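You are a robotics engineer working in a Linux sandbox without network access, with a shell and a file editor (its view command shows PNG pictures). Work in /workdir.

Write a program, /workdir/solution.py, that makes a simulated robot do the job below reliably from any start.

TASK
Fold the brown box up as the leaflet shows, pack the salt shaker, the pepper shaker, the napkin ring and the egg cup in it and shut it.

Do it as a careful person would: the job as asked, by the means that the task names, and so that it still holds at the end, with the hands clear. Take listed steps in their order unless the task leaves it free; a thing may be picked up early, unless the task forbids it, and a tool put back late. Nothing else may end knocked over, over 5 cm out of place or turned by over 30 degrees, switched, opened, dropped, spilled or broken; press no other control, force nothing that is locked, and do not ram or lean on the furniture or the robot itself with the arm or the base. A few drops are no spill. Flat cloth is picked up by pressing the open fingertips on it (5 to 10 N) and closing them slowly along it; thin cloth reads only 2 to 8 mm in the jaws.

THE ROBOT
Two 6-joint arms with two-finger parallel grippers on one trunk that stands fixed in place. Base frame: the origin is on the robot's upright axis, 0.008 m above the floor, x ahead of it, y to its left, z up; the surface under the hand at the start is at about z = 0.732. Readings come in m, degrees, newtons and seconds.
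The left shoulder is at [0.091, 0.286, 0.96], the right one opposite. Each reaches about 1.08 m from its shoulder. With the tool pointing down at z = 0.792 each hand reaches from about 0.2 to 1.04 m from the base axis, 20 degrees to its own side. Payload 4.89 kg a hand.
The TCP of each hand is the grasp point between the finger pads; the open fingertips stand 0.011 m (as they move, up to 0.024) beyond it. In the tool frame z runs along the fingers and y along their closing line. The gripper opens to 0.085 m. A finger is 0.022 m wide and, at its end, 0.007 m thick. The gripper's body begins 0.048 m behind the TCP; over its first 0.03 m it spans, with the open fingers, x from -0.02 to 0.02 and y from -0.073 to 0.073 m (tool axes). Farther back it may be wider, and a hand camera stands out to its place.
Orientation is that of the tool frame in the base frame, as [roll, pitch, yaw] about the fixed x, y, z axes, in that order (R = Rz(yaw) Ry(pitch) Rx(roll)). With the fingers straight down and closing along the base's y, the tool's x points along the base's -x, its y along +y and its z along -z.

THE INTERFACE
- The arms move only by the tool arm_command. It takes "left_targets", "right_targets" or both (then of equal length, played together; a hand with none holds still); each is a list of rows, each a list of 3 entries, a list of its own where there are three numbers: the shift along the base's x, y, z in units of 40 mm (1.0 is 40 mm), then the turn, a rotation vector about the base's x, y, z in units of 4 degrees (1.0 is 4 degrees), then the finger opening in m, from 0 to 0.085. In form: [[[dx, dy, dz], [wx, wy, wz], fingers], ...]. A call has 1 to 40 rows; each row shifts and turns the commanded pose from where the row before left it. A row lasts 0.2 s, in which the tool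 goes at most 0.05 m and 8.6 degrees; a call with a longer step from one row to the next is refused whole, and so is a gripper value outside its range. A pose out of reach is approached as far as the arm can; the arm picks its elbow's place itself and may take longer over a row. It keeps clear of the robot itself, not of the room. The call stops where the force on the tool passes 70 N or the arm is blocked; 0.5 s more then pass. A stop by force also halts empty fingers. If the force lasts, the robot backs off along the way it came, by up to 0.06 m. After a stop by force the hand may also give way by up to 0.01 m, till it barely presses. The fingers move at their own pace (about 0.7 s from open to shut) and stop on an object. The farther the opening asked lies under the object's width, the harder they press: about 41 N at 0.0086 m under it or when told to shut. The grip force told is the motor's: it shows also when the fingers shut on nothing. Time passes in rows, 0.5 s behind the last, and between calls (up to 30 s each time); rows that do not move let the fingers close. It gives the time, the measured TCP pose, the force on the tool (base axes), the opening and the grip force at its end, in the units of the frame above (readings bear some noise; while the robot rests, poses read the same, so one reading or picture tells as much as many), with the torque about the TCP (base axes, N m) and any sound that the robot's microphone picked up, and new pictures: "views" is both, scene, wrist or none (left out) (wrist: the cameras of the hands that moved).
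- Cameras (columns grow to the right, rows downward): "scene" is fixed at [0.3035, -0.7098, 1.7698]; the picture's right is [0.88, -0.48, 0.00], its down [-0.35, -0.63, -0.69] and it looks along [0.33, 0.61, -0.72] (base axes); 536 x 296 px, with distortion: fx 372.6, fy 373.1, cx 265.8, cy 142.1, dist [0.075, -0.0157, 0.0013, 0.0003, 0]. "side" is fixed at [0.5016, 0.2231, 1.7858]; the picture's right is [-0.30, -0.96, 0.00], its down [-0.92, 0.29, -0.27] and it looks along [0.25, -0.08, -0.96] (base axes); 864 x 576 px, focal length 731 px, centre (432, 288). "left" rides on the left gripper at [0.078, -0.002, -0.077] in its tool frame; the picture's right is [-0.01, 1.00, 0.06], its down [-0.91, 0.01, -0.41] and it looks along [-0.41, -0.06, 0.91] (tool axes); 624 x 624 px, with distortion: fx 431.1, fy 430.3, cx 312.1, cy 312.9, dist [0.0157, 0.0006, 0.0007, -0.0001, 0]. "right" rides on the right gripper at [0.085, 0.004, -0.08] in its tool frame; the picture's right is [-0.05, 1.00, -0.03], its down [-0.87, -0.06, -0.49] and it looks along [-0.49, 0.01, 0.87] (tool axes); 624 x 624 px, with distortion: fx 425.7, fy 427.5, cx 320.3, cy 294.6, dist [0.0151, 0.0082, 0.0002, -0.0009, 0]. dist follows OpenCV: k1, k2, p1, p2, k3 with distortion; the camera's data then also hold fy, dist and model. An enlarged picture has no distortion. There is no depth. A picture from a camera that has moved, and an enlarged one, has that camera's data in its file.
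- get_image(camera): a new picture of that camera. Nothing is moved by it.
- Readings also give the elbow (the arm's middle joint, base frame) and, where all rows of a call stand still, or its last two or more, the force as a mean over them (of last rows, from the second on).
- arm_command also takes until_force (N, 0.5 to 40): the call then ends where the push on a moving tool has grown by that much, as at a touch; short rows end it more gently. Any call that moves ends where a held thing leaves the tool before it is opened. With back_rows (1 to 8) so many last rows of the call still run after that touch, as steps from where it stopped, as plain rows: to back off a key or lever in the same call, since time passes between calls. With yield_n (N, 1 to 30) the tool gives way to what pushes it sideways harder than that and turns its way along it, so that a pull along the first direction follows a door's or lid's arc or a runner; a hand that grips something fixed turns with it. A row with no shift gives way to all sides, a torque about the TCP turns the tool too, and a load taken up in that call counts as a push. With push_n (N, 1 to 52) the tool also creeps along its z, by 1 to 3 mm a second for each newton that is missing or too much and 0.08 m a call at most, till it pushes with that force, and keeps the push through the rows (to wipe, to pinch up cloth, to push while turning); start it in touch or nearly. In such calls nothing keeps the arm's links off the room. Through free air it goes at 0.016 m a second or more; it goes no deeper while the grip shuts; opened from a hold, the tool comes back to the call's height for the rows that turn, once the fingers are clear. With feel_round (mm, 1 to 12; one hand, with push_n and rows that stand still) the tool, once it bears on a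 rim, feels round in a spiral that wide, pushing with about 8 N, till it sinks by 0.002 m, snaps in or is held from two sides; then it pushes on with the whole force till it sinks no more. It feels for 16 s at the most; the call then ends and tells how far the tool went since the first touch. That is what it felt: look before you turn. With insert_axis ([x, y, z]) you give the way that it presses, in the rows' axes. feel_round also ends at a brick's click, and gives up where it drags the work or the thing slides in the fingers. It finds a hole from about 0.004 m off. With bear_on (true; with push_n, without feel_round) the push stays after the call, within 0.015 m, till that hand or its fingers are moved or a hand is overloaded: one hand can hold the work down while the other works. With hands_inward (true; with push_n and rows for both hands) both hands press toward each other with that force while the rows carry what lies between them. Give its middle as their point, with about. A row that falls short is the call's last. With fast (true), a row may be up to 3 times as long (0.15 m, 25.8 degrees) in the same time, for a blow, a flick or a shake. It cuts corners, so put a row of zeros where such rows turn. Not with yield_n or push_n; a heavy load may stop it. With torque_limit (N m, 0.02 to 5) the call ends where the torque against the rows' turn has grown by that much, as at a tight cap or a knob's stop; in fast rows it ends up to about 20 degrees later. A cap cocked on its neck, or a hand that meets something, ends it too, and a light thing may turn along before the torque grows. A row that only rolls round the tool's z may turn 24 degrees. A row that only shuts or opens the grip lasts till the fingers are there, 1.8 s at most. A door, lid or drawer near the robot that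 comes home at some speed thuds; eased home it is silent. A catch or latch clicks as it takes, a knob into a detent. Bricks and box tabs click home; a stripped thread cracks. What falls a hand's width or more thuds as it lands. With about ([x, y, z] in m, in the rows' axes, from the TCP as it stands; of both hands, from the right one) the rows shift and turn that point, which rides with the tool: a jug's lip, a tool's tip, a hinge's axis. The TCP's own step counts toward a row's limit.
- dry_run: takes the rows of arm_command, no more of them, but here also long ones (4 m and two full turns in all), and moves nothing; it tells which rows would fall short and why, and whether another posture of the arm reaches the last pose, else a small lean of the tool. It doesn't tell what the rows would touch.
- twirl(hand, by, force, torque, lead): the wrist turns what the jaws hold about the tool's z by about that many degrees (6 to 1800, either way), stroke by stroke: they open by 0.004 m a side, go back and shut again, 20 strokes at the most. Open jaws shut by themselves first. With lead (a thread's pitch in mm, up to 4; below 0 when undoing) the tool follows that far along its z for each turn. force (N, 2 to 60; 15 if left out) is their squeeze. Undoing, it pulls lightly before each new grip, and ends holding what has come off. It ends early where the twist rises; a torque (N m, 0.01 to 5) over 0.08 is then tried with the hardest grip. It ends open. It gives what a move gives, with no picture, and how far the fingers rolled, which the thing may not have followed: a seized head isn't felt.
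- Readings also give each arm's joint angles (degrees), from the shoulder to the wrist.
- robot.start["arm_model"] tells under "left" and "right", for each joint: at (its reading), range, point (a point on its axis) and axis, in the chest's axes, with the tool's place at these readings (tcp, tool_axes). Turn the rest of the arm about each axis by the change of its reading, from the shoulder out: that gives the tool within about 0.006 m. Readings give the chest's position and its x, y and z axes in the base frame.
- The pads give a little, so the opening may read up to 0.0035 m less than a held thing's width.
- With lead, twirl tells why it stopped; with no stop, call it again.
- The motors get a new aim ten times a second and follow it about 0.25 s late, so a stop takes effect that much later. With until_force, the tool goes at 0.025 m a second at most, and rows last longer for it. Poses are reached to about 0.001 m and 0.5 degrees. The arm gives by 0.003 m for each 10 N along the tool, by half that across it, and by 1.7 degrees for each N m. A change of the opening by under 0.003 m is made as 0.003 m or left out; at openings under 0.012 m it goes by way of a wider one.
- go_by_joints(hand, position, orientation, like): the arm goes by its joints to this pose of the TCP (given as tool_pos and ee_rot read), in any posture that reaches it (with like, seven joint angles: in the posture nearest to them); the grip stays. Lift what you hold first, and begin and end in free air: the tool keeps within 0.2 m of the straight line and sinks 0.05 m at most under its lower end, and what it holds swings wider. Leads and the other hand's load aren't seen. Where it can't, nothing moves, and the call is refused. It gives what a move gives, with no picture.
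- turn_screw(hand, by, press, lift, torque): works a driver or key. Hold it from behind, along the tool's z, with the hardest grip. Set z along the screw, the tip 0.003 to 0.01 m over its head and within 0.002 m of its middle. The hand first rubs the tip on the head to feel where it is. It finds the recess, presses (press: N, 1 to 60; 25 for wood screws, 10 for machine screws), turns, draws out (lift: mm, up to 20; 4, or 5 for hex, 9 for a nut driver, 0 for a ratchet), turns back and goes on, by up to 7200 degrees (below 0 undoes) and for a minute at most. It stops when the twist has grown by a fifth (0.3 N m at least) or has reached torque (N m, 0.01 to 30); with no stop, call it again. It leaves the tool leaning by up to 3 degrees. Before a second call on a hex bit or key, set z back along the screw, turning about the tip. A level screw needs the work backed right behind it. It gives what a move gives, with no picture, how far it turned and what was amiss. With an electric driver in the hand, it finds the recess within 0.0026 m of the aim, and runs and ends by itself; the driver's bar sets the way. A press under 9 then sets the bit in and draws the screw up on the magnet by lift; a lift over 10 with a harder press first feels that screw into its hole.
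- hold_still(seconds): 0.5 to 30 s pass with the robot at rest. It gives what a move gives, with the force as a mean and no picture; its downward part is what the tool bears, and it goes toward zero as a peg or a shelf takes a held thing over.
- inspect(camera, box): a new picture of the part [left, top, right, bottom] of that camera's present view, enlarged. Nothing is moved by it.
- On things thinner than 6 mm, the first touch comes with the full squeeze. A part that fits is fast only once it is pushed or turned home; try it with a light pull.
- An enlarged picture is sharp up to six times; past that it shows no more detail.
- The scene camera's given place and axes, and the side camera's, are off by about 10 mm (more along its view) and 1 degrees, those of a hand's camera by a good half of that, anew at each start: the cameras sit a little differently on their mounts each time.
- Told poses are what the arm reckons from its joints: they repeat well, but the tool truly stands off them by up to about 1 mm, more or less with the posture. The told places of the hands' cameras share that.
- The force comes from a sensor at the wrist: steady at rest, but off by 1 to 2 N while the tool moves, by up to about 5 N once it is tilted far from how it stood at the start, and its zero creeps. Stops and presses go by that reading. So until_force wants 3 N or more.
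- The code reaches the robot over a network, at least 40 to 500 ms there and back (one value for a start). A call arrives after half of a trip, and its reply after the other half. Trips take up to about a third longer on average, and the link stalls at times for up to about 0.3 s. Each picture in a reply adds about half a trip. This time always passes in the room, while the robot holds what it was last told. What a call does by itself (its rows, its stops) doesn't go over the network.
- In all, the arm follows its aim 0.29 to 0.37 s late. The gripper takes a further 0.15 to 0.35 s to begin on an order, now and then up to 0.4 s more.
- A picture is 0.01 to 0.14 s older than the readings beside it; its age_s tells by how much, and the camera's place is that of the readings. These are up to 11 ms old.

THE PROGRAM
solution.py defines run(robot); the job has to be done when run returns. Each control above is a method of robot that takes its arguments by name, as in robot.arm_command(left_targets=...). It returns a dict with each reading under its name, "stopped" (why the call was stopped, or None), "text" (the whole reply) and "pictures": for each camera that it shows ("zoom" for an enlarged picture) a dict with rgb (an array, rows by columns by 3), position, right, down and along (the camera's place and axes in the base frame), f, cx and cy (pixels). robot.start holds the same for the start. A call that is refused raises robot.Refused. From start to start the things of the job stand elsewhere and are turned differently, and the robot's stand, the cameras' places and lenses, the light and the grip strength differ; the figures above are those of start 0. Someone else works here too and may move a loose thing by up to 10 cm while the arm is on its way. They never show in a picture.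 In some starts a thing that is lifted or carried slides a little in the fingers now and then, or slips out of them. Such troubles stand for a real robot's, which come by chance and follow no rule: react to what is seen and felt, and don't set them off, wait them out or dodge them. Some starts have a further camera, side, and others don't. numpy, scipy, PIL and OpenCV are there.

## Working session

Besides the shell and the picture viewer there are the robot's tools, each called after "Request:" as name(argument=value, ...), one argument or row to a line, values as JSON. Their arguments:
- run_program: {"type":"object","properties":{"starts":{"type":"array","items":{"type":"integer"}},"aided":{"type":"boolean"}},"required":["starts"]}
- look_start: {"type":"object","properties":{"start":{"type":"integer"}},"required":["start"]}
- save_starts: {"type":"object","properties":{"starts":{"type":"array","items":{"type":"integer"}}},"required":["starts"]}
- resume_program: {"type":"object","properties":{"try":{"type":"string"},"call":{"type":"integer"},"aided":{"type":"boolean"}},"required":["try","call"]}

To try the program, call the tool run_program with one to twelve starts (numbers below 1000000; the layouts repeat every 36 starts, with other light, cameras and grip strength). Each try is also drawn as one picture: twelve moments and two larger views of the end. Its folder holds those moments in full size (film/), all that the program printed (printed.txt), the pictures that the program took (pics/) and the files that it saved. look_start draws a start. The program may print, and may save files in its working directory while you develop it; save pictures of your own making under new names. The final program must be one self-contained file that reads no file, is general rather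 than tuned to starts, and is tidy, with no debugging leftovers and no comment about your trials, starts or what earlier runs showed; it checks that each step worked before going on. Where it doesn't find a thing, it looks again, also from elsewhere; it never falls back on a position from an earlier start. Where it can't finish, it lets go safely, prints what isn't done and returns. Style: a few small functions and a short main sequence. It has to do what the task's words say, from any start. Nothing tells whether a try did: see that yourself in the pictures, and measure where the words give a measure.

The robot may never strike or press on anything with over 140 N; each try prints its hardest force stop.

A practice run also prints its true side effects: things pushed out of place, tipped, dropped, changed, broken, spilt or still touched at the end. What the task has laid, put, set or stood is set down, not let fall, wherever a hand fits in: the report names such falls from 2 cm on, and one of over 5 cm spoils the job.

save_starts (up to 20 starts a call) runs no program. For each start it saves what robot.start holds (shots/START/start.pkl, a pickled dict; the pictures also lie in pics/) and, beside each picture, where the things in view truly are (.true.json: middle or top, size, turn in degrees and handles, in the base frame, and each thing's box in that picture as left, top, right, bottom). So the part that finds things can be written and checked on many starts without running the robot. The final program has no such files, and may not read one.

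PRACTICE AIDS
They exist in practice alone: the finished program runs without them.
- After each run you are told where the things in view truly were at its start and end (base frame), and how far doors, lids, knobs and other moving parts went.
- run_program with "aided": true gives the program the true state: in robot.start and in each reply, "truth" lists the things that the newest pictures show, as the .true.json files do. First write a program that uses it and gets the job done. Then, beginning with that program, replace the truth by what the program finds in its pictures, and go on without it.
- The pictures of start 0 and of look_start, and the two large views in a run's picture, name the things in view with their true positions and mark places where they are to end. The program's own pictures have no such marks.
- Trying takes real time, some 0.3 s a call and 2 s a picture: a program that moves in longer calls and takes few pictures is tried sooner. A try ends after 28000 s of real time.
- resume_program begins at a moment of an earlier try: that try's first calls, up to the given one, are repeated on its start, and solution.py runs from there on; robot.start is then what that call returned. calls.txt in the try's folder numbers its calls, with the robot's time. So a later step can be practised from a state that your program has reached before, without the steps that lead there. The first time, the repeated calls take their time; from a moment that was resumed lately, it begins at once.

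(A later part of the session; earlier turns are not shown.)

```bash
cd /workdir && cat src/a_core.py src/b_vision.py
```

```text
"""Folds a mailer box from its flat blank, packs four table things in it and shuts it.

Lengths are in mm, angles in degrees and forces in N. The box's frame lies on the table under the
middle of its floor, with x toward its front wall.
"""
from collections import namedtuple

import cv2
import numpy as np
from scipy import ndimage
from scipy.optimize import least_squares
from scipy.spatial.transform import Rotation

# The blank: card thickness, creases of the floor, and lengths of the panels from their creases.
CARD = 3.2
FLOOR_X, FLOOR_Y, EAR_X, WING_Y = 86.6, 91.5, 83.2, 87
WALL, WALL_TOP, LID, WING, FLAP = 53.1, 6.7, 163, 45, 44.4
HALF_OUTLINE = [(196.5, 33), (199, 34), (199, 67), (196.5, 68), (196.5, 87), (146.4, 90), (139.7, 90), (139.7, 93),
                (141.8, 94.5), (141.8, 133), (121.8, 143), (83.2, 143), (83.2, 144.8), (-83.2, 144.8), (-83.2, 143),
                (-121.8, 143), (-141.8, 133), (-141.8, 94.5), (-139.6, 93), (-139.6, 87), (-144.6, 87), (-146.6, 96),
                (-152.6, 105), (-161.6, 114), (-174.6, 123), (-194.6, 132), (-278.6, 132), (-296.6, 87), (-302.6, 87),
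                (-302.6, 83), (-347, 72)]
BLANK = [np.array([(x, y, 2.7) for x, y in HALF_OUTLINE] + [(x, -y, 2.7) for x, y in HALF_OUTLINE[::-1]])]
RIM = [(-83.2, 92.8), (88.2, 92.8), (88.2, -92.8), (-83.2, -92.8)]
TRAY = [np.array([(*corner, 0.5) for corner in RIM])] + [
    np.array([(*a, 0.5), (*b, 0.5), (*b, 55), (*a, 55)]) for a, b in zip(RIM, RIM[1:] + RIM[:1])]
BEHIND_TRAY = [np.array([(-80, 80, 0), (-365, 80, 0), (-365, -80, 0), (-80, -80, 0)], float)]

Pose = namedtuple("Pose", "tip axes gap")  # middle of the fingertips, tool axes, jaw opening


class Failed(Exception):
    """A step did not work and could not be put right."""


# ---------------------------------------------------------------- geometry

def vec(*values):
    return np.array(values, float)


def unit(angle):
    return vec(np.cos(np.radians(angle)), np.sin(np.radians(angle)))


def turn(axis, angle):
    return Rotation.from_euler(axis, angle, degrees=True).as_matrix()


def hand(camera, lean=0, toward=0):
    """Tool axes with the fingers down, the camera on one heading and the wrist leant toward another."""
    return turn("z", toward) @ turn("y", lean) @ turn("z", camera - toward) @ np.diag([1.0, -1, -1])


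def tip_length(gap):
    """How far the fingertips stand beyond the TCP at this opening."""
    return np.sqrt(57.5 ** 2 - (gap / 2 - 5.7) ** 2) - 33


class Frame:
    """A level frame, given in the robot's base frame."""

    def __init__(self, x=0, y=0, z=0, yaw=0):
        self.origin, self.yaw, self.axes = vec(x, y, z), yaw, turn("z", yaw)

    def out(self, points):
        return np.asarray(points, float) @ self.axes.T + self.origin

    def into(self, points):
        return (points - self.origin) @ self.axes

    def child(self, x, y, yaw=0):
        return Frame(*self.out((x, y, 0)), self.yaw + yaw)

    def pose(self, tip, axes, gap):
        return Pose(self.out(tip), self.axes @ axes, gap)


# ---------------------------------------------------------------- arms

class Rig:
    """The robot with its newest readings."""

    def __init__(self, robot):
        self.robot, self.state = robot, robot.start
        self.left, self.right = self.arms = Arm(self, "left", 1), Arm(self, "right", -1)

    def other(self, arm):
        return self.right if arm is self.left else self.left

    def move(self, paths, step=40, **options):
        """Plays equally long lists of poses, one for each arm; returns why the robot stopped, if it did."""
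        rows = {arm: [] for arm in paths}
        for goals in zip(*paths.values()):
            count = max(arm.rows_needed(goal, step) for arm, goal in zip(paths, goals))
            for arm, goal in zip(paths, goals):
                rows[arm] += arm.rows_to(goal, count)
        for first in range(0, len(rows[arm]), 40):
            self.state = self.robot.arm_command(
                **{arm.name + "_targets": rows[arm][first:first + 40] for arm in paths}, **options)
            if self.state["stopped"]:
                for arm in paths:
                    arm.resync()
                break
        return self.state["stopped"]

    def wait(self, seconds):
        self.state = self.robot.hold_still(seconds=seconds)


class Arm:
    """One arm with its commanded pose and what is known of its camera."""

    def __init__(self, rig, name, side):
        self.rig, self.name, self.side = rig, name, side
        self.shoulder = vec(60, 420 * side, 960)
        self.aim = self.measured()
        self.mount_error = np.zeros(7)  # shift, turn and focal scale, in the camera's axes
        self.table_colour = None

    def measured(self):
        state = self.rig.state
        axes = turn("xyz", state[self.name + "_ee_rot"])
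        gap = float(np.clip(state[self.name + "_width"] * 1000, 0, 85))
        return Pose(vec(*state[self.name + "_tool_pos"]) * 1000 + axes[:, 2] * tip_length(gap), axes, gap)

    def force(self):
        return vec(*self.rig.state[self.name + "_force"])

    def resync(self):
        tip, axes, gap = self.measured()
        self.aim = Pose(tip + axes[:, 2] * (tip_length(self.aim.gap) - tip_length(gap)), axes, self.aim.gap)

    def rows_needed(self, goal, step):
        angle = np.degrees(Rotation.from_matrix(goal.axes @ self.aim.axes.T).magnitude())
        way = np.linalg.norm(goal.tip - self.aim.tip)
        return int(max(way / step, angle / 8, abs(goal.gap - self.aim.gap) / 25) - 1e-6) + 1

    def rows_to(self, goal, count):
        """Rows that take the fingertips straight to the goal, which becomes the commanded pose."""
        start, self.aim = self.aim, goal
        spin = Rotation.from_matrix(goal.axes @ start.axes.T).as_rotvec()
        along = Rotation.from_rotvec(np.linspace(0, spin, count + 1)).apply(start.axes[:, 2])
        lengths = tip_length(np.linspace(start.gap, goal.gap, count + 1))
        tcp = np.linspace(start.tip, goal.tip, count + 1) - along * lengths[:, None]
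        return [[(shift / 40).tolist(), (np.degrees(spin) / count / 4).tolist(), float(goal.gap) / 1000]
                for shift in np.diff(tcp, axis=0)]

    def go(self, *poses, **options):
        return self.rig.move({self: poses}, **options)

    def shift(self, by, **options):
        return self.go(self.aim._replace(tip=self.aim.tip + by), **options)

    def set_gap(self, gap):
        self.go(*[self.aim._replace(gap=gap)] * 3)
        return self.measured().gap

    def look(self):
        return View(self, self.rig.robot.get_image(camera=self.name)["pictures"][self.name])

    def wrist(self, tip, axes):
        """Where the forearm ends for these fingertip places, and how far that is from the shoulder."""
        centre = tip - 262 * axes[:, 2] - self.shoulder
        heading = (np.arctan2(centre[..., 1], centre[..., 0])
                   + self.side * np.arcsin(134 / np.hypot(centre[..., 0], centre[..., 1])))
        across = np.stack([-np.sin(heading), np.cos(heading), 0 * heading], -1)
        ahead = np.cross(axes[:, 2], across)
        end = centre + self.side * 134 * across - 100 * ahead / np.linalg.norm(ahead, axis=-1, keepdims=True)
        return end + self.shoulder, np.linalg.norm(end, axis=-1)


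def raised(pose, by):
    return pose._replace(tip=pose.tip + (0, 0, by))


# ---------------------------------------------------------------- seeing the table and the box

CELL = 5
GRID = np.stack(np.meshgrid(np.arange(100, 1300, CELL), np.arange(-650, 950, CELL), indexing="ij"), -1).astype(float)


def level(points, z):
    return np.concatenate([points[..., :2], np.full(points.shape[:-1] + (1,), z)], -1)


def lookup(chart, points):
    """Values of a chart over GRID at these places."""
    cells = np.moveaxis((points[..., :2] - GRID[0, 0]) / CELL, -1, 0)
    return ndimage.map_coordinates(chart, cells, order=1, mode="nearest")


class View:
    """A picture of a hand's camera, its colours taken relative to the table's."""

    def __init__(self, arm, picture):
        self.arm, self.picture = arm, picture
        self.axes = np.array([picture[key] for key in ("right", "down", "along")]).T
        self.place = vec(*picture["position"]) * 1000
        red, green, blue = np.log(cv2.GaussianBlur(np.float32(picture["rgb"]), (0, 0), 1.2) + 4).transpose(2, 0, 1)
        colour = np.dstack([red - green, blue - green, green])
        red, blue, light = (colour - self.table_colour(colour[::4, ::4].reshape(-1, 3))).transpose(2, 0, 1)
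        self.warmth = np.expm1(red) * np.exp(light)
        self.masks = {
            "table": (abs(red) < 0.11) & (abs(blue) < 0.13) & (light > -0.7),
            "card": (red > 0.2) & (red - blue > 0.3) & (blue > -0.42) & (light > -0.75),
            "salt shaker": (red > 0.11) & (abs(red - blue - 0.21) < 0.13) & (light > -0.2),
            "pepper shaker": (red < 0.1) & (red + blue < -0.25),
            "napkin ring": (red > 0.32) & (red - light > 0.85) & (blue > -0.1 - red),
            "egg cup": (red > 0.25) & (blue < -0.1 - red) & (light > -0.9)}

    def table_colour(self, colours):
        colours = colours[colours[:, 2] > np.median(colours[:, 2]) - 0.5]
        if self.arm.table_colour is None:
            greenness = -colours[:, 0] - colours[:, 1]
            self.arm.table_colour = np.median(colours[greenness > np.percentile(greenness, 90) - 0.1], 0)
        alike = np.linalg.norm(colours[:, :2] - self.arm.table_colour[:2], axis=1) < 0.1
        return np.median(colours[alike], 0) if alike.sum() > 300 else self.arm.table_colour

    def project(self, points):
        picture, error = self.picture, self.arm.mount_error
        seen = ((points - self.place) @ self.axes + error[:3]) @ turn("xyz", error[3:6]) * (1, 1, 1 + error[6])
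        x, y = np.moveaxis(np.clip(seen[..., :2] / np.maximum(seen[..., 2:], 1), -1.2, 1.2), -1, 0)
        k1, k2, p1, p2, k3 = picture.get("dist", np.zeros(5))
        r = x * x + y * y
        gain = 1 + r * (k1 + r * (k2 + r * k3)) + 2 * (p1 * y + p2 * x)
        return np.stack([picture["f"] * (x * gain + p2 * r) + picture["cx"],
                         picture.get("fy", picture["f"]) * (y * gain + p1 * r) + picture["cy"]], -1)

    def sample(self, image, points):
        """The image's values where these points show, and 0 for those outside it."""
        pixels = np.moveaxis(self.project(points)[..., ::-1], -1, 0)
        return ndimage.map_coordinates(np.float32(image), pixels, order=1)

    def cast(self, points, z):
        """Where the lines of sight through these points meet the height z."""
        return self.place + (points - self.place) * (self.place[2] - z) / (self.place[2] - points[..., 2:])

    def silhouette(self, shape, box, cell):
        """The part of the table that the shape hides, as a square chart centred on the box."""
        half = round(380 / cell)
        chart = np.zeros((2 * half + 1, 2 * half + 1), np.uint8)
        for panel in shape:
            corners = (self.cast(box.out(panel), box.origin[2]) - box.origin)[:, 1::-1] / cell + half
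            cv2.fillPoly(chart, [np.int32(corners * 16)], 1, shift=4)
        return chart


def chart_of(views, kind, z):
    """In how many views each cell of GRID shows this kind of surface."""
    return sum(view.sample(view.masks[kind], level(GRID, z)) for view in views)


def find_table(views, z):
    """The frame of the table's near corner at the wall, with x along the wall."""
    top = ndimage.binary_opening(chart_of(views, "table", z) > 0.5, np.ones((3, 3)))
    labels, _ = ndimage.label(top)
    cells = GRID[top & (np.bincount(labels.ravel())[labels] > 1000)]
    outline = cv2.convexHull(np.float32(cells))[:, 0]
    rim = np.concatenate([np.linspace(a, b, int(np.linalg.norm(b - a) / CELL))
                          for a, b in zip(outline, np.roll(outline, 1, 0))])

    def corner(yaw):
        x, y, _ = Frame(yaw=yaw).into(level(rim, z)).T
        support = np.exp((x.min() - x) / 8).sum() + np.exp((y - y.max()) / 8).sum()
        return support, Frame(z=z, yaw=yaw).child(x.min(), y.max())
    return max(map(corner, np.arange(-30, 30, 0.5)), key=lambda found: found[0])[1]


def search_box(views, shape, near, yaws, table):
    """The pose in which the shape covers the most card and the least bare table."""
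    z = near.origin[2]
    x, y, _ = np.moveaxis(table.into(level(GRID, z)), -1, 0)
    votes = np.clip(chart_of(views, "card", z) - chart_of(views, "table", z), -1, 1) * (x > 0) * (y < 0)

    def best_place(yaw):
        outline = views[0].silhouette(shape, Frame(*near.origin, yaw), CELL)
        score = cv2.filter2D(np.float32(votes), -1, np.float32(outline), borderType=cv2.BORDER_CONSTANT)
        return score.max(), Frame(*GRID.reshape(-1, 2)[score.argmax()], z, yaw)
    return max(map(best_place, yaws), key=lambda found: found[0])[1]


def match_edges(view, shape, box, reach):
    """Points of the shape's outline, the card's edges found near them and their normals in the picture."""
    z = box.origin[2]
    sides = [np.linspace(a, b, int(np.linalg.norm(b - a) / 5) + 2)[1:]
             for panel in shape for a, b in zip(panel, np.roll(panel, 1, 0))]
    points = box.out(np.concatenate([side[:-1] for side in sides]))
    feet = view.cast(points, z)
    along = view.cast(box.out(np.concatenate([side[1:] for side in sides])), z) - feet
    along /= np.linalg.norm(along, axis=1, keepdims=True) + 1e-9
    normals = np.cross(along, (0, 0, 1))
    outline = view.silhouette(shape, box, 1).astype(int)
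    behind, ahead = (ndimage.map_coordinates(outline, (feet + d * normals - box.origin)[:, :2].T + 380, order=0)
                     for d in (-3, 3))
    normals *= (behind - ahead)[:, None]
    rays = feet[:, None] + normals[:, None] * np.arange(-reach - 5, reach + 5.1, 0.5)[:, None]
    card, table = (view.sample(view.masks[kind], rays) > 0.5 for kind in ("card", "table"))
    valid = card[:, :-20] & table[:, 20:]
    fall = -ndimage.gaussian_filter1d(view.sample(view.warmth, rays), 1.5, order=1)
    kept = np.flatnonzero(valid.any(1))
    window = kept[:, None], (fall[:, 10:-10] * valid)[kept].argmax(1)[:, None] + np.arange(5, 16)
    weights = np.maximum(fall[window], 1e-6)[..., None] ** 2
    found = (rays[window] * weights).sum(1) / weights.sum(1)
    pixels = view.project(found)
    across = (view.project(found + along[kept]) - pixels)[:, ::-1] * (1, -1)
    return points[kept], pixels, across / np.linalg.norm(across, axis=1, keepdims=True)


def fit_box(views, shape, box, height_doubt=0.01, mount_doubt=0.001):
    """Lays the shape's outline on the card's edges; with doubts, also finds the table's height and the
    cameras' true mounts. Returns the box and how many points of its outline were matched."""
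    arms = list(dict.fromkeys(view.arm for view in views))
    start = np.concatenate([box.origin, [box.yaw]] + [arm.mount_error for arm in arms])
    doubt = vec(50, 50, height_doubt, 20, *np.tile(vec(4, 4, 10, 0.6, 0.6, 0.6, 0.015) * mount_doubt, len(arms)))

    def adopt(change):
        values = start + change * doubt
        for arm, error in zip(arms, values[4:].reshape(-1, 7)):
            arm.mount_error = error
        return Frame(*values[:4])

    def misses(change):
        trial = adopt(change)
        return np.concatenate([change] + [((view.project(trial.out(box.into(points))) - pixels) * normals).sum(1)
                                          for view, (points, pixels, normals) in zip(views, matches)])
    change = np.zeros(len(start))
    for reach in (16, 8, 3):
        matches = [match_edges(view, shape, box, reach) for view in views]
        result = least_squares(misses, change, loss="soft_l1", f_scale=reach / 4, max_nfev=15)
        change = result.x
        box = adopt(change)
    return box, int((abs(result.fun[len(start):]) < 2.5).sum())


# ---------------------------------------------------------------- seeing the things

THINGS = {"salt shaker": 19, "pepper shaker": 19, "napkin ring": 14, "egg cup": 23}  # heights of their middles


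def blobs(view, name, z):
    """A chart of how well each cell shows a small patch of the thing's colour."""
    own = chart_of([view], name, z)
    labels, _ = ndimage.label(ndimage.gaussian_filter(own, 1.5) > 0.3)
    own *= np.bincount(labels.ravel())[labels] * CELL ** 2 < 6000
    return ndimage.gaussian_filter(own, 2.5) - ndimage.gaussian_filter(own, 7)


def blob_middle(view, name, middle):
    offsets = level(np.moveaxis(np.mgrid[-32:33, -32:33], 0, -1), 0)
    for _ in range(3):
        own = ndimage.binary_opening(view.sample(view.masks[name], middle + offsets) > 0.5, np.ones((3, 3)))
        own &= np.linalg.norm(offsets, axis=-1) < 32
        if own.sum() > 50:
            hull = cv2.moments(cv2.convexHull(np.float32(offsets[own, :2])))
            middle = middle + vec(hull["m10"], hull["m01"], 0) / hull["m00"]
    return middle


def find_thing(views, name, table_z, allowed):
    """The thing's foot within the allowed cells, or None if these views do not show it."""
    z = table_z + THINGS[name]
    scores = [blobs(view, name, z) * allowed for view in views]
    cell = np.unravel_index(sum(scores).argmax(), allowed.shape)
    found = [blob_middle(view, name, vec(*GRID[cell], z)) for view, score in zip(views, scores) if score[cell] > 0.2]
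    return level(np.median(found, 0), table_z) if found else None
```

```bash
cd /workdir && cat src/c_place.py src/d_fold.py
```

```text
# ---------------------------------------------------------------- the work place

REACH = 795  # from the shoulder to the forearm's end, with the elbow still bent
TRUNK = 165  # how far the trunk stands out at the table's height


class Scene:
    """Where the table, the box and the things are, and how much room there is about them."""

    def __init__(self, rig):
        self.views = [arm.look() for arm in rig.arms]
        for x, y, camera in ((420, 190, 180), (480, 190, 265), (720, 130, 220), (600, 170, 90)):
            rig.move({arm: [Pose(vec(x, y * arm.side, 1120), hand(camera * arm.side), 85)] * 3 for arm in rig.arms})
            self.views += [arm.look() for arm in rig.arms]
        self.read(740, 10)

    def read(self, z, doubt):
        table = find_table(self.views, z)
        box = search_box(self.views, BLANK, table, range(-180, 180, 4), table)
        self.box, matched = fit_box(self.views, BLANK, box, height_doubt=doubt, mount_doubt=1)
        if matched < 200:
            raise Failed("the flat box is not to be seen")
        z = self.box.origin[2]
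        self.table = find_table(self.views, z)
        x, y, _ = np.moveaxis(self.box.into(level(GRID, z)), -1, 0)
        under_box = (abs(x + 74) < 280) & (abs(y) < np.interp(x, (-305, -285, 148, 150), (95, 152, 152, 98)))
        before_table = self.table.into(level(GRID, z))[..., 0] < 20
        free = ((chart_of(self.views, "table", z) > 0.5) | under_box | before_table) & (GRID[..., 0] > TRUNK)
        fixed = ndimage.binary_opening(~free, np.ones((12, 12)))
        fixed = ndimage.binary_dilation(fixed, iterations=4, mask=~free)
        self.room = CELL * (ndimage.distance_transform_edt(~fixed) - ndimage.distance_transform_edt(fixed))
        self.open = (self.room > -10) & ~before_table
        self.things = {name: find_thing(self.views, name, z, self.open & ~under_box) for name in THINGS}

    def clearance(self):
        """A chart of the distance to whatever stands on the table."""
        feet = [foot for foot in self.things.values() if foot is not None]
        return np.min([self.room] + [np.linalg.norm(GRID - foot[:2], axis=-1) - 23 for foot in feet], 0)

    def reaches(self, arm, tips, axes):
        """Whether the arm gets its fingertips to these places with its wrist clear of the wall."""
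        wrist, stretch = arm.wrist(np.array(tips), axes)
        return stretch.max() < REACH and self.table.into(wrist)[..., 1].max() < -70

    def locate(self, views, shape, rest=()):
        """Finds the box anew; returns how far it is from where it was thought to be."""
        old = self.box
        guess = search_box(views, [*shape, *rest], old, old.yaw + np.arange(-44, 45, 4), self.table)
        self.box, matched = max((fit_box(views, shape, box) for box in (old, guess)), key=lambda fit: fit[1])
        if matched < 30:
            self.box = old
            raise Failed("the box is lost from sight")
        return np.linalg.norm(self.box.origin - old.origin) + 2 * abs(self.box.yaw - old.yaw)


# ---------------------------------------------------------------- laying the blank out

MIDDLE = -74  # of the blank, along its x
WORK_ZONE = vec((-347, 85), (-200, 235), (60, 235), (200, 165), (265, 110),
                (265, -110), (200, -165), (60, -235), (-200, -235), (-347, -85))


def border(corners):
    return np.concatenate([np.linspace(a, b, int(np.linalg.norm(b - a) / 20) + 1, endpoint=False)
                           for a, b in zip(corners, np.roll(corners, 1, 0))])


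def plan_drag(scene):
    """Poses that take the blank, clear of everything, to where it lies lid first with room for both hands."""
    clearance, table = scene.clearance(), scene.table
    here = scene.box.child(MIDDLE, 0)
    steps = [np.arange(min(0, (low - now) // size), max(0, (high - now) // size) + 1)
             for now, low, high, size in ((here.origin[0], 400, 850, 10), (here.origin[1], -250, 300, 10),
                                          (here.yaw, min(here.yaw, 0) - 15, max(here.yaw, 0) + 15, 3))]
    middles = here.origin + level(10 * np.stack(np.meshgrid(*steps[:2], indexing="ij"), -1), 0)
    toll, to_go = [], []
    for yaw in here.yaw + 3 * steps[2]:
        blank = Frame(yaw=yaw).child(-MIDDLE, 0)
        gap, zone = (lookup(clearance, middles[:, :, None] + blank.out(level(border(outline), 0))).min(-1)
                     for outline in (BLANK[0], WORK_ZONE))
        floor = middles + blank.origin
        depth, side, _ = np.moveaxis(table.into(floor), -1, 0)
        toll.append(1 + (np.maximum(30 - gap, 0) / 6) ** 2 + np.maximum(75 - table.into(middles)[..., 0], 0))
        to_go.append(np.linalg.norm(floor[..., :2] - (560, 0), axis=-1) + 30 * abs(yaw - table.yaw / 2)
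                     + 10 * (np.maximum(-zone, 0) + np.maximum(175 - depth, 0) + np.maximum(side + 490, 0)))
    toll, goal = np.dstack(toll), np.dstack(to_go)
    to_go = np.where(goal == goal.min(), 0, 1e9)
    for _ in range(150):
        to_go = np.minimum(to_go, toll + ndimage.grey_erosion(
            to_go, structure=-np.linalg.norm(np.mgrid[-1:2, -1:2, -1:2], axis=0), mode="nearest"))
    moves = np.mgrid[-1:2, -1:2, -1:2].reshape(3, -1).T
    path = [np.array([-int(axis[0]) for axis in steps])]
    while to_go[tuple(path[-1])] > 0 and len(path) < 150:
        around = np.clip(path[-1] + moves, 0, np.array(to_go.shape) - 1)
        path.append(around[(to_go[tuple(around.T)] + np.linalg.norm(moves, axis=1)).argmin()])
    path = (np.array(path) - path[0]) * vec(10, 10, 3)
    path[1:-1] = (path[:-2] + path[1:-1] + path[2:]) / 3
    return [Frame(*here.origin + (x, y, 0), here.yaw + yaw).child(-MIDDLE, 0) for x, y, yaw in path]


def drag_spots(rig, scene, path):
    """Two spots of the blank, as far apart as may be, that the hands can press on all along the path."""
    clearance = scene.clearance()
    spots = [(x, y * side, CARD) for side in (1, -1)
             for x, y in ((172, 60), (110, 116), (0, 118), (-110, 116), (-235, 108), (-270, 55), (-322, 50), (0, 50))]
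    tracks = [np.array([frame.out(spot) for frame in path]) for spot in spots]
    tracks = [track for track in tracks
              if scene.table.into(track)[:, 0].min() > 35 and lookup(clearance, track).min() > 45
              and lookup(scene.room, track).min() > 70]
    lefts, rights = ([track for track in tracks if scene.reaches(arm, [track, track + (0, 0, 90)], hand(180))]
                     for arm in rig.arms)
    pairs = [(left, right) for left in lefts for right in rights if (left - right)[:, 1].min() > 150]
    return max(pairs, key=lambda pair: np.linalg.norm(pair[0][0] - pair[1][0]), default=None)


def touch(arm, pose, doubt=12):
    """Lowers the hand to the pose till it touches; returns the fingertips' height."""
    arm.go(raised(pose, doubt), step=25)
    if not arm.go(raised(pose, -doubt), step=2, until_force=4):
        raise Failed("there is nothing under the hand")
    return arm.measured().tip[2]


def lift(arm, z):
    for _ in range(3):
        if not arm.shift((0, 0, z - arm.aim.tip[2]), step=25):
            break
    arm.resync()


def look_down(rig, scene, height, camera=180):
    """Both cameras' views of the blank from above it."""
    x, y, z = scene.box.child(MIDDLE / 2, 0).origin
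    back, aside = unit(camera) * (0.45 * height - 50)
    rig.move({arm: [Pose(vec(np.clip(x + back, 400, 680), min(y, 60) + arm.side * max(aside, 130), z + height),
                         hand(camera * arm.side), 85)] * 3 for arm in rig.arms})
    return [arm.look() for arm in rig.arms]


def drag(rig, scene, path):
    """Presses both hands' fingertips on the blank and slides it along the first part of the path."""
    for count in (14, 10, 6, 3):
        tracks = drag_spots(rig, scene, path[:count])
        if tracks:
            break
    else:
        raise Failed("the blank lies where the hands cannot slide it")
    yaws = vec(*(frame.yaw for frame in path[:count]))
    poses = {arm: [Pose(tip, hand(180 + yaw - yaws.mean()), 0) for tip, yaw in zip(track, yaws)]
             for arm, track in zip(rig.arms, tracks)}
    rig.move({arm: [raised(poses[arm][0], 90)] for arm in rig.arms})
    for arm in rig.arms:
        depth = touch(arm, poses[arm][0]) - poses[arm][0].tip[2]
        poses[arm] = [raised(pose, depth - 3.5) for pose in poses[arm]]
    rig.move(poses, step=8)
    rig.move({arm: [raised(arm.aim, 90)] for arm in rig.arms}, step=25)


def feel_height(rig, scene, doubt):
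    """The table's height, by touching the blank."""
    spots = [scene.box.out((x, y, CARD)) for x, y in ((0, 0), (0, 70), (0, -70), (-200, 0))]
    for spot in spots:
        for arm in rig.arms:
            if scene.reaches(arm, [spot, spot + (0, 0, 150)], hand(180)):
                above = Pose(spot + (0, 0, 150), hand(180), 0)
                aside = Pose(vec(500, min(spot[1] - 300 * arm.side, 220), above.tip[2] + 100), hand(180), 0)
                rig.move({arm: [above], rig.other(arm): [aside]})
                z = touch(arm, raised(above, -150), doubt) - CARD
                lift(arm, above.tip[2])
                return z
    raise Failed("the blank is out of reach")


def lay_out(rig, scene):
    """Slides the blank till its lid points at the robot, and measures the cameras' mounts on it."""
    scene.read(feel_height(rig, scene, 38), 0.01)
    for _ in range(14):
        scene.locate(look_down(rig, scene, 330), BLANK)
        path = plan_drag(scene)
        print("at", scene.box.origin, scene.box.yaw, len(path), path[:14][-1].origin, path[:14][-1].yaw)  #D
        if len(path) > 2:
            drag(rig, scene, path)
            continue
        scene.box.origin[2] = scene.table.origin[2] = feel_height(rig, scene, 12)
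        views = [view for height, camera in ((150, 180), (150, 90), (350, 90), (350, 180))
                 for view in look_down(rig, scene, height, camera)]
        if scene.locate(views[-2:], BLANK) < 10:
            scene.box, _ = fit_box(views, BLANK, scene.box, mount_doubt=1)
            print("cal", scene.box.origin, scene.box.yaw, *[a.mount_error * ([1] * 6 + [100]) for a in rig.arms])  #D
            return
    raise Failed("the blank does not slide into place")


# ---------------------------------------------------------------- folding

class Crease:
    """An arm at work on a panel: places are how far out from the crease, and how high."""

    def __init__(self, arm, frame, length, camera=90):
        self.arm, self.frame, self.length, self.camera = arm, frame, length, camera * arm.side

    def pose(self, out, z, lean, gap):
        """Puts the inner edge of the outer fingertip at this place, with the wrist leant outward."""
        cos, sin = unit(lean)
        return self.frame.pose((out - cos * gap / 2, 0, z + sin * gap / 2), hand(self.camera, lean), gap)

    def felt(self, lean):
        tip, _, gap = self.arm.measured()
        return self.frame.into(tip)[::2] + unit(-lean) * gap / 2


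def park(arm, box, x=0, camera=180):
    lift(arm, max(box.origin[2] + 110, arm.aim.tip[2]))
    arm.go(box.pose((x, 200 * arm.side, 130), box.axes.T @ arm.aim.axes, arm.aim.gap),
           box.pose((x, 200 * arm.side, 130), hand(camera * arm.side), arm.aim.gap))


def hold(arm, box, x):
    """Presses the card on the table, on the arm's own side, till the hand is next moved."""
    pose = box.pose((x, 45 * arm.side, 8), hand(90 * arm.side, 25, 90 * arm.side), 0)
    arm.go(pose._replace(tip=box.out((x, 130 * arm.side, 120))), raised(pose, 100))
    touch(arm, pose, 8)
    arm.go(arm.aim, arm.aim, push_n=38, bear_on=True, insert_axis=[-0.24, 0, -0.97])


def prise(crease, top, back=15):
    """Feels for the flat panel's edge, lifts it by that edge and lets it spring back.
    Returns whether the panel came along; the crease's place is corrected by what was felt."""
    arm, length = crease.arm, crease.length

    def at(out, z):
        return crease.pose(out, z, 8, 45)

    def load():
        return (arm.force() - free) @ crease.frame.axes
    arm.go(at(length + 13, 90))
    arm.go(at(length + 13, 5), step=25)
    free = arm.force()
    for z in (-1.5, -3, -4.5, -6):
        arm.go(at(length + 13, z), step=3)
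        if load()[2] > 2:
            break
    z = crease.felt(8)[1]
    arm.go(at(length + 12, z - 1))
    for overlap in np.arange(-3, 18, 2.5):
        arm.go(at(length - overlap, z - 1), step=3)
        if load()[0] > 6:
            break
    else:
        arm.go(at(length + 13, 8), step=10)
        return False
    print("edge", crease.felt(8)[0] - length, z)  #D
    crease.frame = crease.frame.child(crease.felt(8)[0] - length, 0)
    arm.go(*[at(*(length - 6) * unit(angle) + (0, z - 0.5 * (angle == 0))) for angle in np.linspace(0, top, 12)])
    lifted = np.linalg.norm(load()) > 3
    arm.go(*[at(*(length + 5) * unit(angle)) for angle in np.linspace(top, back, 4)], step=10)
    return lifted


def swing(crease, top, seconds):
    """Gets under the prised panel, bends it over and holds it till the crease has set."""
    arm, length = crease.arm, crease.length

    def at(angle):
        under = np.interp(angle, (14, 35, 65), (0.242 * length - 3, 0.242 * length - 2, 14))
        lean = np.interp(angle, (120, 170), (25, 8))
        edge = vec(0, CARD / 2) + length * unit(angle) + CARD / 2 * unit(angle - 90)
        return crease.pose(*edge - under * unit(max(90 - lean, angle)), lean, 35)
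    arm.go(crease.pose(length + 5, 4, 25, 35), step=10)
    arm.go(*map(at, np.linspace(14, top, 18)), step=8)
    arm.rig.wait(seconds)
    loaded = arm.force()
    arm.go(*map(at, np.linspace(top, 0.55 * top, 5)), step=15)
    arm.shift(crease.frame.axes @ (8, 0, 50))
    arm.rig.wait(0.5)
    print("swing", np.linalg.norm(loaded - arm.force()))  #D
    return np.linalg.norm(loaded - arm.force()) > 1.5


def fold_panel(name, crease, prised, top, seconds):
    for _ in range(4):
        prise(crease, prised)
        if swing(crease, top, seconds):
            return
    raise Failed(f"the {name} does not fold")


def fold_side(arm, box):
    fold_panel("side", Crease(arm, box.child(0, FLOOR_Y * arm.side, 90 * arm.side), WALL + 0.2), 40, 157, 12)


def fold_wing(arm, box):
    fold_panel("wing", Crease(arm, box.child(-240, WING_Y * arm.side, 90 * arm.side), WING), 46, 165, 10)


def fold_ear(arm, box, end):
    """Sweeps an ear of the standing side inward with the shut fingers; end is 1 in front, -1 at the back."""
    mirror = vec(end, arm.side)

    def at(angle):
        normal = unit(90 - angle)
        finger = CARD / 2 + max(abs(normal) @ (11, 6), abs(normal) @ (7.5, 13))
        place = (vec(EAR_X, 93) + 42 * unit(-angle) + finger * normal) * mirror
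        lean = np.interp(angle, (40, 120), (10, 0))
        return box.pose((*place, np.interp(angle, (0, 100), (14, 24))), hand(180, lean, 90 * arm.side), 0)
    unfolded = box.out([(*(vec(EAR_X, 95) + 45 * unit(angle)) * mirror, 40) for angle in range(0, 30, 2)])
    for _ in range(3):
        arm.go(raised(at(-40), 70))
        arm.go(at(-40), step=25)
        arm.go(*map(at, np.linspace(-30, 147, 16)), step=12)
        arm.rig.wait(8)
        arm.go(*map(at, np.linspace(147, 80, 5)), step=15)
        lift(arm, box.origin[2] + 90)
        view = arm.look()
        print("ear", view.sample(view.masks["card"], unfolded).mean(), view.sample(view.masks["table"], unfolded).mean())  #D
        if view.sample(view.masks["card"], unfolded).mean() < 0.3:
            return
    raise Failed("an ear does not fold in")


def roll_front_wall(arm, box):
    """Stands the front wall up and rolls the inner wall over; ends with the jaws loosely astride both."""
    inner = Crease(arm, box.child(143, 15 * arm.side), 53.5)
    if not any(prise(inner, 70, back=24) for _ in range(4)):
        raise Failed("the inner wall does not lift")
    box = inner.frame.child(-143, -15 * arm.side)
    crease, gap, lean = Crease(arm, box.child(FLOOR_X, 15 * arm.side), WALL), 40, 10
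    across, up = unit(-lean), unit(90 - lean)

    def at(wall, bend, gap):
        """The back of the inner finger against the inner wall, bent so far from the front wall."""
        along, normal = unit(wall + bend), unit(wall + bend - 90)
        root = vec(0, CARD / 2) + WALL * unit(wall) + WALL_TOP * unit(wall + bend / 2) + CARD / 2 * normal
        if wall + bend < 90 - lean:
            return crease.pose(*root + 50 * along + (gap + 13) * across - 16 * up, lean, gap)
        corners = [-gap * across, -(gap + 6) * across, 6 * up - (gap + 13) * across]
        nearest = min(corner @ normal for corner in corners)
        return crease.pose(*root + (34 - corners[1] @ along) * along - nearest * normal, lean, gap)
    start = at(0, 24, 0)
    start = start._replace(tip=start.tip + box.axes @ (8, 0, 0))
    arm.go(raised(arm.aim, 30), raised(start, 35))
    arm.go(start, step=20)
    arm.go(*[at(wall, np.interp(wall, (0, 15, 86), (24, 42, 50)), np.interp(wall, (20, 60), (0, gap)))
             for wall in np.linspace(0, 86, 16)], step=10)
    arm.go(*[at(86, bend, gap) for bend in np.linspace(55, 100, 8)], step=10)
    arm.go(crease.pose(2, 40, 5, gap), *[crease.pose(2, z, 0, narrower) for z, narrower in
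                                         ((32, 40), (26, 38), (22, 34), (21, 28), (20, 22), (20, 16), (20, 10))], step=4)
    return box


def lock_tabs(arm, box):
    """Presses the rolled wall's top till its tabs are heard to click into the floor."""
    axes = hand(90 * arm.side, 20, 90 * arm.side)
    lift(arm, box.origin[2] + 80)
    arm.go(box.pose((-20, 70 * arm.side, 85), axes, 0), box.pose((81, 65 * arm.side, 85), axes, 0))
    arm.go(box.pose((81, 62 * arm.side, 64), axes, 0), step=10)
    clicked = False
    for _ in range(10):
        stopped = arm.shift((0, 0, -3), step=1.5)
        clicked |= "click" in arm.rig.state["text"]
        if stopped or arm.force()[2] > (35 if clicked else 50):
            break
    lift(arm, box.origin[2] + 100)
    if not clicked:
        raise Failed("the tabs did not click into their slots")


def side_grip(arm, box, x, lean):
    """Takes hold of the side wall."""
    pose = box.pose((x, 92 * arm.side, 30), hand(180, lean), 30)
    arm.go(pose._replace(tip=pose.tip - 90 * pose.axes[:, 2]))
    arm.go(pose, step=20)
    if arm.set_gap(0) < 0.8:
        raise Failed("the side wall is not between the fingers")
    return arm.aim


def let_go(arm, gap=30):
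    arm.set_gap(gap)
    arm.shift(-70 * arm.aim.axes[:, 2])


def about_back_crease(box, pose, angle):
    """The pose turned about the back wall's crease; positive angles raise the lid's end."""
    axis = box.out((-FLOOR_X, 0, CARD / 2))
    spin = box.axes @ turn("y", angle) @ box.axes.T
    return Pose(axis + spin @ (pose.tip - axis), spin @ pose.axes, pose.gap)


def fold_back_wall(arm, box, way):
    """Stands the tray on its back wall, sliding it ahead by way, and leaves it leaning on the lid,
    which the other hand then holds down. Returns the box's new frame."""
    grip = side_grip(arm, box, -35, 35)
    park(arm.rig.other(arm), box, way - 220, 90)

    def at(angle, share):
        pose = about_back_crease(box, grip, -angle)
        return pose._replace(tip=pose.tip + box.axes @ (way * share, 0, 0))
    arm.go(at(0, 0.6), *[at(angle, min(0.6 + angle / 50, 1)) for angle in range(5, 91, 5)], step=12)
    arm.rig.wait(6)
    arm.go(*[at(angle, 1) for angle in np.linspace(90, 25, 12)])
    box = box.child(way, 0)
    hold(arm.rig.other(arm), box, -220)
    let_go(arm)
    return box


def change_hands(arm, box, x, camera=180):
    """The arm takes over holding the card down, and the other one makes ready."""
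    park(arm, box, x, 90)
    hold(arm, box, x)
    park(arm.rig.other(arm), box, x, camera)


def find_tray(rig, scene):
    moved = scene.locate(look_down(rig, scene, 260, 90), TRAY, BEHIND_TRAY)
    print("tray", scene.box.origin, scene.box.yaw, moved)  #D
    return scene.box


def slide_tray(rig, scene, goal):
    arm = rig.left
    park(rig.right, scene.box, 0, 90)
    side_grip(arm, scene.box, 0, 0)
    arm.go(goal.pose((0, 92, 30), hand(180), 0), step=12)
    let_go(arm)
    scene.box = goal


def fold_tray(rig, scene):
    left, right, box = rig.left, rig.right, scene.box
    rig.move({arm: [box.pose((0, 200 * arm.side, 130), hand(camera), 0)] for arm, camera in ((left, 180), (right, -90))})
    hold(right, box, 0)
    fold_side(left, box)
    change_hands(left, box, 0)
    fold_side(right, box)
    fold_ear(right, box, 1)
    change_hands(right, box, -45)
    fold_ear(left, box, 1)
    park(left, box, 120, 90)
    box = roll_front_wall(left, box)
    lock_tabs(right, box)
    park(right, box, 0, 90)
    let_go(left, 40)


def fold_lid(rig, scene):
    left, right, home = rig.left, rig.right, scene.box
    box = find_tray(rig, scene)
    park(right, box)
    hold(left, box, 30)
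    fold_ear(right, box, -1)
    change_hands(right, box, 30)
    fold_ear(left, box, -1)
    scene.box = box = fold_back_wall(left, box, 390 - scene.table.into(box.origin)[0])
    park(left, box, -220)
    fold_wing(left, box)
    change_hands(left, box, -220)
    fold_wing(right, box)
    park(right, box, -300, 90)
    fold_panel("flap", Crease(right, box.child(-302.6, -45, 180), FLAP, camera=-90), 46, 106, 5)
    park(right, box, -100, 90)
    left.go(*[about_back_crease(box, left.aim, angle) for angle in range(3, 55, 3)])
    lift(left, box.origin[2] + 220)
    find_tray(rig, scene)
    slide_tray(rig, scene, home)
```

```bash
cd /workdir && cat src/e_pack.py src/f_main.py; cat dev/proxy.py dev/off.py
```

```text
# ---------------------------------------------------------------- packing

SLOTS = [(-8 + x, y) for y in (-35, 35) for x in (30, -30)]
GRIP_HEIGHT = {"salt shaker": 14, "pepper shaker": 14, "napkin ring": 10, "egg cup": 20}
Grasp = namedtuple("Grasp", "foot camera lean")


def grasp_pose(grasp, height, gap):
    """Fingers about an upright thing, with the wrist leant away from the camera's side."""
    axes = hand(grasp.camera, grasp.lean, grasp.camera + 180)
    return Pose(grasp.foot + (0, 0, height + 10) + 10 * axes[:, 2], axes, gap)


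def hand_points(pose):
    """Points on the outside of the fingers, the gripper's body and its camera."""
    finger = ((0, 11, 0), (0, 11, 6), (6, 11, 13), (20, 11, 0), (20, 11, 13), (36, 11, 0), (36, 11, 14),
              (42, 14, 26), (47, 14, 32), (55, 16, 0), (60, 18, 36), (80, 20, 40))
    points = [(x * wide, y * (pose.gap / 2 + out), -back) for back, wide, out in finger for x in (-1, 0, 1) for y in (-1, 1)]
    points += [(x, y, z) for x, z in ((100, -105), (100, -140), (-58, -105), (-58, -145)) for y in (-25, 25)]
    return pose.tip + np.array(points) @ pose.axes.T


def gap_to_things(points, feet):
    return min([np.hypot(np.maximum(np.linalg.norm((points - foot)[:, :2], axis=1), 0),
                         2 * np.maximum(points[:, 2] - foot[2] - 42, 0)).min() - 23 for foot in feet], default=99)


def can_take(arm, scene, grasp, pose):
    """Whether the arm reaches the grasp and the place above it, within the turn of its wrist."""
    x, y, _ = arm.wrist(pose.tip, pose.axes)[0] - arm.shoulder
    return (abs(grasp.camera - 180 - np.degrees(np.arctan2(y, x))) < 165
            and scene.reaches(arm, [pose.tip, pose.tip + (0, 0, 90)], pose.axes))


def plan_pick(arm, scene, name):
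    others = [foot for other, foot in scene.things.items() if other != name and foot is not None]

    def merit(grasp):
        pose = grasp_pose(grasp, GRIP_HEIGHT[name], 62)
        points = hand_points(pose)
        room = min(gap_to_things(points, others), lookup(scene.room, points).min(), 15)
        return room - 0.25 * grasp.lean - 0.01 * abs(grasp.camera - 180) - 1000 * (not can_take(arm, scene, grasp, pose))
    best = max((Grasp(scene.things[name], camera, lean) for camera in range(10, 341, 10) for lean in range(0, 46, 5)),
               key=merit)
    print("pick", name, best, merit(best))  #D
    if merit(best) < -500:
        raise Failed(f"the {name} is out of reach")
    return best


def plan_put(arm, scene, name, held, gap, packed):
    """The free place in the tray, and the turn of the hand, that leave the opening fingers the most room."""
    box = scene.box
    others = [box.out((*place, CARD)) for place in packed.values()]

    def merit(grasp):
        pose = grasp_pose(grasp, GRIP_HEIGHT[name], gap)
        points = hand_points(pose)
        x, y, z = box.into(points).T
        walls = np.maximum(np.min([78 - x, x + 81, 89 - abs(y)], 0), z - 57).min()
        free = min([np.linalg.norm(grasp.foot - foot) - 46 for foot in others], default=99)
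        room = min(walls, gap_to_things(points, others), 3 * free, 6)
        return room - 0.005 * abs(grasp.camera - held.camera) - 1000 * (not can_take(arm, scene, grasp, pose))
    best = max((Grasp(box.out((*slot, CARD)), camera, held.lean) for slot in SLOTS for camera in range(10, 321, 10)),
               key=merit)
    print("put", name, box.into(best.foot), best[1:], merit(best))  #D
    return best


def look_for(rig, scene, name, views, near):
    allowed = scene.open & (near is None or np.linalg.norm(GRID - near[:2], axis=-1) < 130)
    scene.things[name] = find_thing(views, name, scene.table.origin[2], allowed)
    return scene.things[name]


def look_about(rig, scene, names):
    """Looks over the table's left half from above and finds these things anew."""
    views = []
    y = min(scene.table.out((450, 0, 0))[1] - 260, 380)
    for x, aside, camera in ((450, 0, 180), (700, 0, 180), (700, 80, 240), (450, 80, 260)):
        rig.left.go(*[Pose(vec(x, y - aside, scene.table.origin[2] + 330), hand(camera), 85)] * 3)
        views.append(rig.left.look())
    for name in names:
        look_for(rig, scene, name, views, None)


def pick(rig, scene, name):
    """Hovers over the thing till it is seen right below, then takes it; returns the grasp, or None."""
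    arm, height = rig.left, GRIP_HEIGHT[name]
    arm.go(scene.box.pose((0, 150, 150), hand(180), 85))
    grasp = plan_pick(arm, scene, name)
    for _ in range(3):
        arm.go(*[raised(grasp_pose(grasp, height, 85), 90)] * 3)
        foot = look_for(rig, scene, name, [arm.look()], grasp.foot)
        print("seen", foot)  #D
        if foot is None or np.linalg.norm(foot - grasp.foot) > 20:
            return None
        settled, grasp = np.linalg.norm(foot - grasp.foot) < 4, grasp._replace(foot=foot)
        if settled:
            break
    pose = grasp_pose(grasp, height, 62)
    arm.go(*[raised(pose, 45)] * 2, step=25)
    if arm.go(pose, step=5, until_force=6) or not 25 < arm.set_gap(20) < 56:
        arm.set_gap(62)
        lift(arm, pose.tip[2] + 90)
        return None
    return grasp


def put(rig, scene, name, held, packed):
    """Carries the held thing into the tray and sets it down; returns whether it got there."""
    arm, height = rig.left, GRIP_HEIGHT[name]
    gap = arm.measured().gap + 9

    def carry(*grasps):
        arm.go(*[raised(grasp_pose(grasp, height, 20), 78) for grasp in grasps], step=20)
        return arm.measured().gap > 25
    goal = plan_put(arm, scene, name, held, gap, packed)
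    now = held._replace(foot=goal.foot)
    holding = carry(held, now)
    for _ in range(3):
        if holding and scene.locate([arm.look(), rig.right.look()], TRAY, BEHIND_TRAY) > 3:
            goal = plan_put(arm, scene, name, held, gap, packed)
        print("tray", scene.box.origin, scene.box.yaw)  #D
        if not holding or now is goal:
            break
        holding = carry(*[goal._replace(camera=camera) for camera in np.linspace(now.camera, goal.camera, 6)])
        now = goal
    if holding:
        pose = grasp_pose(goal, height, 20)
        arm.go(raised(pose, -6), step=3, until_force=4)
        holding = arm.measured().gap > 25
        print("down", arm.measured().tip - pose.tip)  #D
    arm.set_gap(gap)
    lift(arm, scene.box.origin[2] + 110)
    if holding:
        packed[name] = scene.box.into(goal.foot)[:2]
        scene.things[name] = goal.foot
    return holding


def pack(rig, scene):
    packed = {}
    box = find_tray(rig, scene)
    rig.right.go(box.pose((0, -330, 330), hand(-90), 85))
    for name in THINGS:
        for attempt in range(6):
            if attempt or scene.things[name] is None:
                rig.left.go(scene.box.pose((0, 150, 200), hand(180), 85))
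                look_about(rig, scene, [other for other in THINGS if other not in packed])
            held = scene.things[name] is not None and pick(rig, scene, name)
            if held and put(rig, scene, name, held, packed):
                break
        else:
            raise Failed(f"the {name} could not be packed")
    rig.left.go(scene.box.pose((0, 150, 200), hand(180), 85))


# ---------------------------------------------------------------- shutting

def sweep_pose(back, angle):
    """Shut fingertips behind the lid, when it stands at this angle from lying open."""
    wall = np.interp(angle, (0, 45, 110), (0, 45, 90))
    along = np.interp(angle, (30, 65, 100, 150), (150, 145, 125, 48))
    place = vec(0, CARD / 2) + WALL * unit(wall) + along * unit(angle) + 4.6 * unit(angle - 90)
    return back.pose(*place, np.interp(angle, (60, 120), (22, 32)), 0)


def tuck_pose(front, rise, bend):
    """One fingertip on the lid, which rises by so much, and the other on its flap, which is so far bent."""
    corner = vec(-FLOOR_X, CARD / 2 + WALL) + LID * unit(rise)
    place = corner + 27 * unit(rise - bend) + CARD / 2 * unit(rise - bend + 90)
    depth = (corner - place) @ unit(rise + 90) + CARD / 2
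    return front.pose(*place, np.degrees(np.arcsin(depth / 70)) - rise, 70)


def close_lid(rig, box):
    left, right = rig.left, rig.right
    back, front = Crease(left, box.child(-FLOOR_X, 0, 180), LID, camera=-90), Crease(right, box, FLAP)
    start = sweep_pose(back, 20)
    start = start._replace(tip=start.tip - box.axes @ (45, 0, 0))
    rig.move({left: [raised(start, 150)], right: [front.pose(115, 110, 15, 0)]})
    right.go(front.pose(108, 36, 15, 0), front.pose(100, 34, 15, 0), step=20)
    left.go(start)
    left.go(*[sweep_pose(back, angle) for angle in np.linspace(20, 132, 22)], step=20)
    right.go(front.pose(135, 70, 10, 0), front.pose(140, 170, 5, 0))
    left.go(*[sweep_pose(back, angle) for angle in np.linspace(135, 152, 6)])
    right.go(*[front.pose(98, 150, 0, 70)] * 2)
    right.go(front.pose(98, 115, 0, 70), step=8)
    left.shift(box.axes @ (-25, 0, 30))
    left.go(box.pose((-135, 0, 110), hand(180, 20, 180), 85))
    left.go(*[box.pose((x, 0, 36), hand(180, 20, 180), 85) for x in (-112, -98.5)], step=15)
    right.go(*[tuck_pose(front, *angles) for angles in
               ((28, 55), (28, 70), (26, 88), (23, 102), (21, 110), (17, 110), (14, 108), (11, 104))], step=4)
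    right.go(front.pose(80, 68, 3, 70), front.pose(81, 66, -5, 70), front.pose(81, 63.5, -7, 70), step=3)
    rig.wait(10)
    right.shift((0, 0, 20), step=5)
    left.shift(box.axes @ (-20, 0, 0))
    rig.move({arm: [raised(arm.aim, 100)] for arm in rig.arms})


def shut(rig, scene):
    close_lid(rig, find_tray(rig, scene))
    find_tray(rig, scene)


def run(robot):
    rig = Rig(robot)
    scene = Scene(rig)
    for step in (lay_out, fold_tray, fold_lid, pack, shut):
        step(rig, scene)
import sys, pickle, time, traceback, numpy as np
from scipy.spatial.transform import Rotation as Rot
np.set_printoptions(precision=1,suppress=True,linewidth=200)
class Proxy:
    """logs every call with the truth to log.txt, and all replies (without pixels) to replies.pkl"""
    def __init__(s,r):
        s.r=r; s.start=r.start; s.Refused=r.Refused; s.n=0; s.f=open('log.txt','w'); s.A={}; s.T={}; s.R=[]; s.note(r.start,'start',{})
    def write(s,t): s.f.write(t); s.f.flush()
    def flush(s): pass
    def note(s,r,name,kw):
        out=[]
        for t in r.get('truth') or []:
            n=t['name']; s.T[n]=t
            if 'now' in t:
                k,v=''.join(w[0] for w in n.split()[2:]),round(t['now'])
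                if abs(s.A.get(k,0)-v)>1: out.append('%s=%d'%(k,v)); s.A[k]=v
            elif 'inside' not in n:
                v=np.array([*np.array(t['centre'])*1000,t['yaw'],t['tilt']]).round().astype(int)
                if abs(s.A.get(n,0)-v).max()>1: out.append('%s=%s'%(n.split()[0],','.join(map(str,v)))); s.A[n]=v
        st=[f.name for f in traceback.extract_stack() if f.filename.endswith('sol.py') and f.name not in('go','move','run','shift')]
        hs=[h for h in('left','right') if (h+'_targets' in kw or name=='hold_still') and h+'_force' in r]
        def tip(h):
            w=r[h+'_width']*1000; p=np.array(r[h+'_tool_pos'])*1000+Rot.from_euler('xyz',r[h+'_ee_rot'],degrees=True).as_matrix()[:,2]*(np.sqrt(57.5**2-(w/2-5.7)**2)-33)
            return '%s %.0f,%.0f,%.1f w%.0f F%.0f,%.0f,%.0f'%(h[0],*p,w,*r[h+'_force'])
        ex=[l[:110] for l in r['text'].split('\n') if any(k in l for k in('heard','reach','stopped in','keeps','clear')) and 'as was asked' not in l]
        s.write(' '.join([str(s.n),'%.0fs'%r.get('time_s',0),'.'.join(st[-2:]),*map(tip,hs),*out,*ex,'touch'*('as was asked' in r['text'])])+'\n')
        s.R.append((name,kw,{**r,'pictures':{k:{a:b for a,b in v.items() if a!='rgb'} for k,v in (r.get('pictures') or {}).items()}},st,dict(s.T))); s.n+=1
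    def __getattr__(s,name):
        def call(**kw):
            r=getattr(s.r,name)(**kw); s.note(r,name,kw); return r
        return call
def wrap(main):
    def run(robot):
        p=Proxy(robot); so=sys.stdout; sys.stdout=p
        try: main(p)
        except Exception: traceback.print_exc(file=p); so.write(traceback.format_exc()[-300:])
        finally: sys.stdout=so; pickle.dump(p.R,open('replies.pkl','wb'))
    return run
def load(folder):
    """replies with their pictures"""
    import glob, cv2
    R=pickle.load(open(folder+'/replies.pkl','rb')); F={c:sorted(glob.glob(f'{folder}/pics/*_{c}.png')) for c in('left','right')}
    for c in F:
        P=[r[2]['pictures'][c] for r in R if c in r[2]['pictures']]
        for p,f in zip(P[::-1],F[c][::-1]): p['rgb']=cv2.imread(f)[...,::-1]
    return R
from sol import *
from proxy import load
import pickle,time,types,glob,sys
poses=np.load('/workdir/dev/poses.npy')
def surveyed(folder,**kw):
    R=load(folder); rig=Rig(types.SimpleNamespace(start=R[0][2])); n=int(folder.split('start')[1])%36
    V=[View(getattr(rig,r[1]['camera']),r[2]['pictures'][r[1]['camera']]) for r in [r for r in R if r[0]=='get_image'][:6]]
    tb=Frame(*poses[n,:2]*1000,R[0][4]['brown box']['foot_top_z'][0]*1000,np.degrees(poses[n,2]))
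    return R,rig,V,tb
def err(b,tb): return np.r_[b.origin-tb.origin,(b.yaw-tb.yaw+180)%360-180]
```

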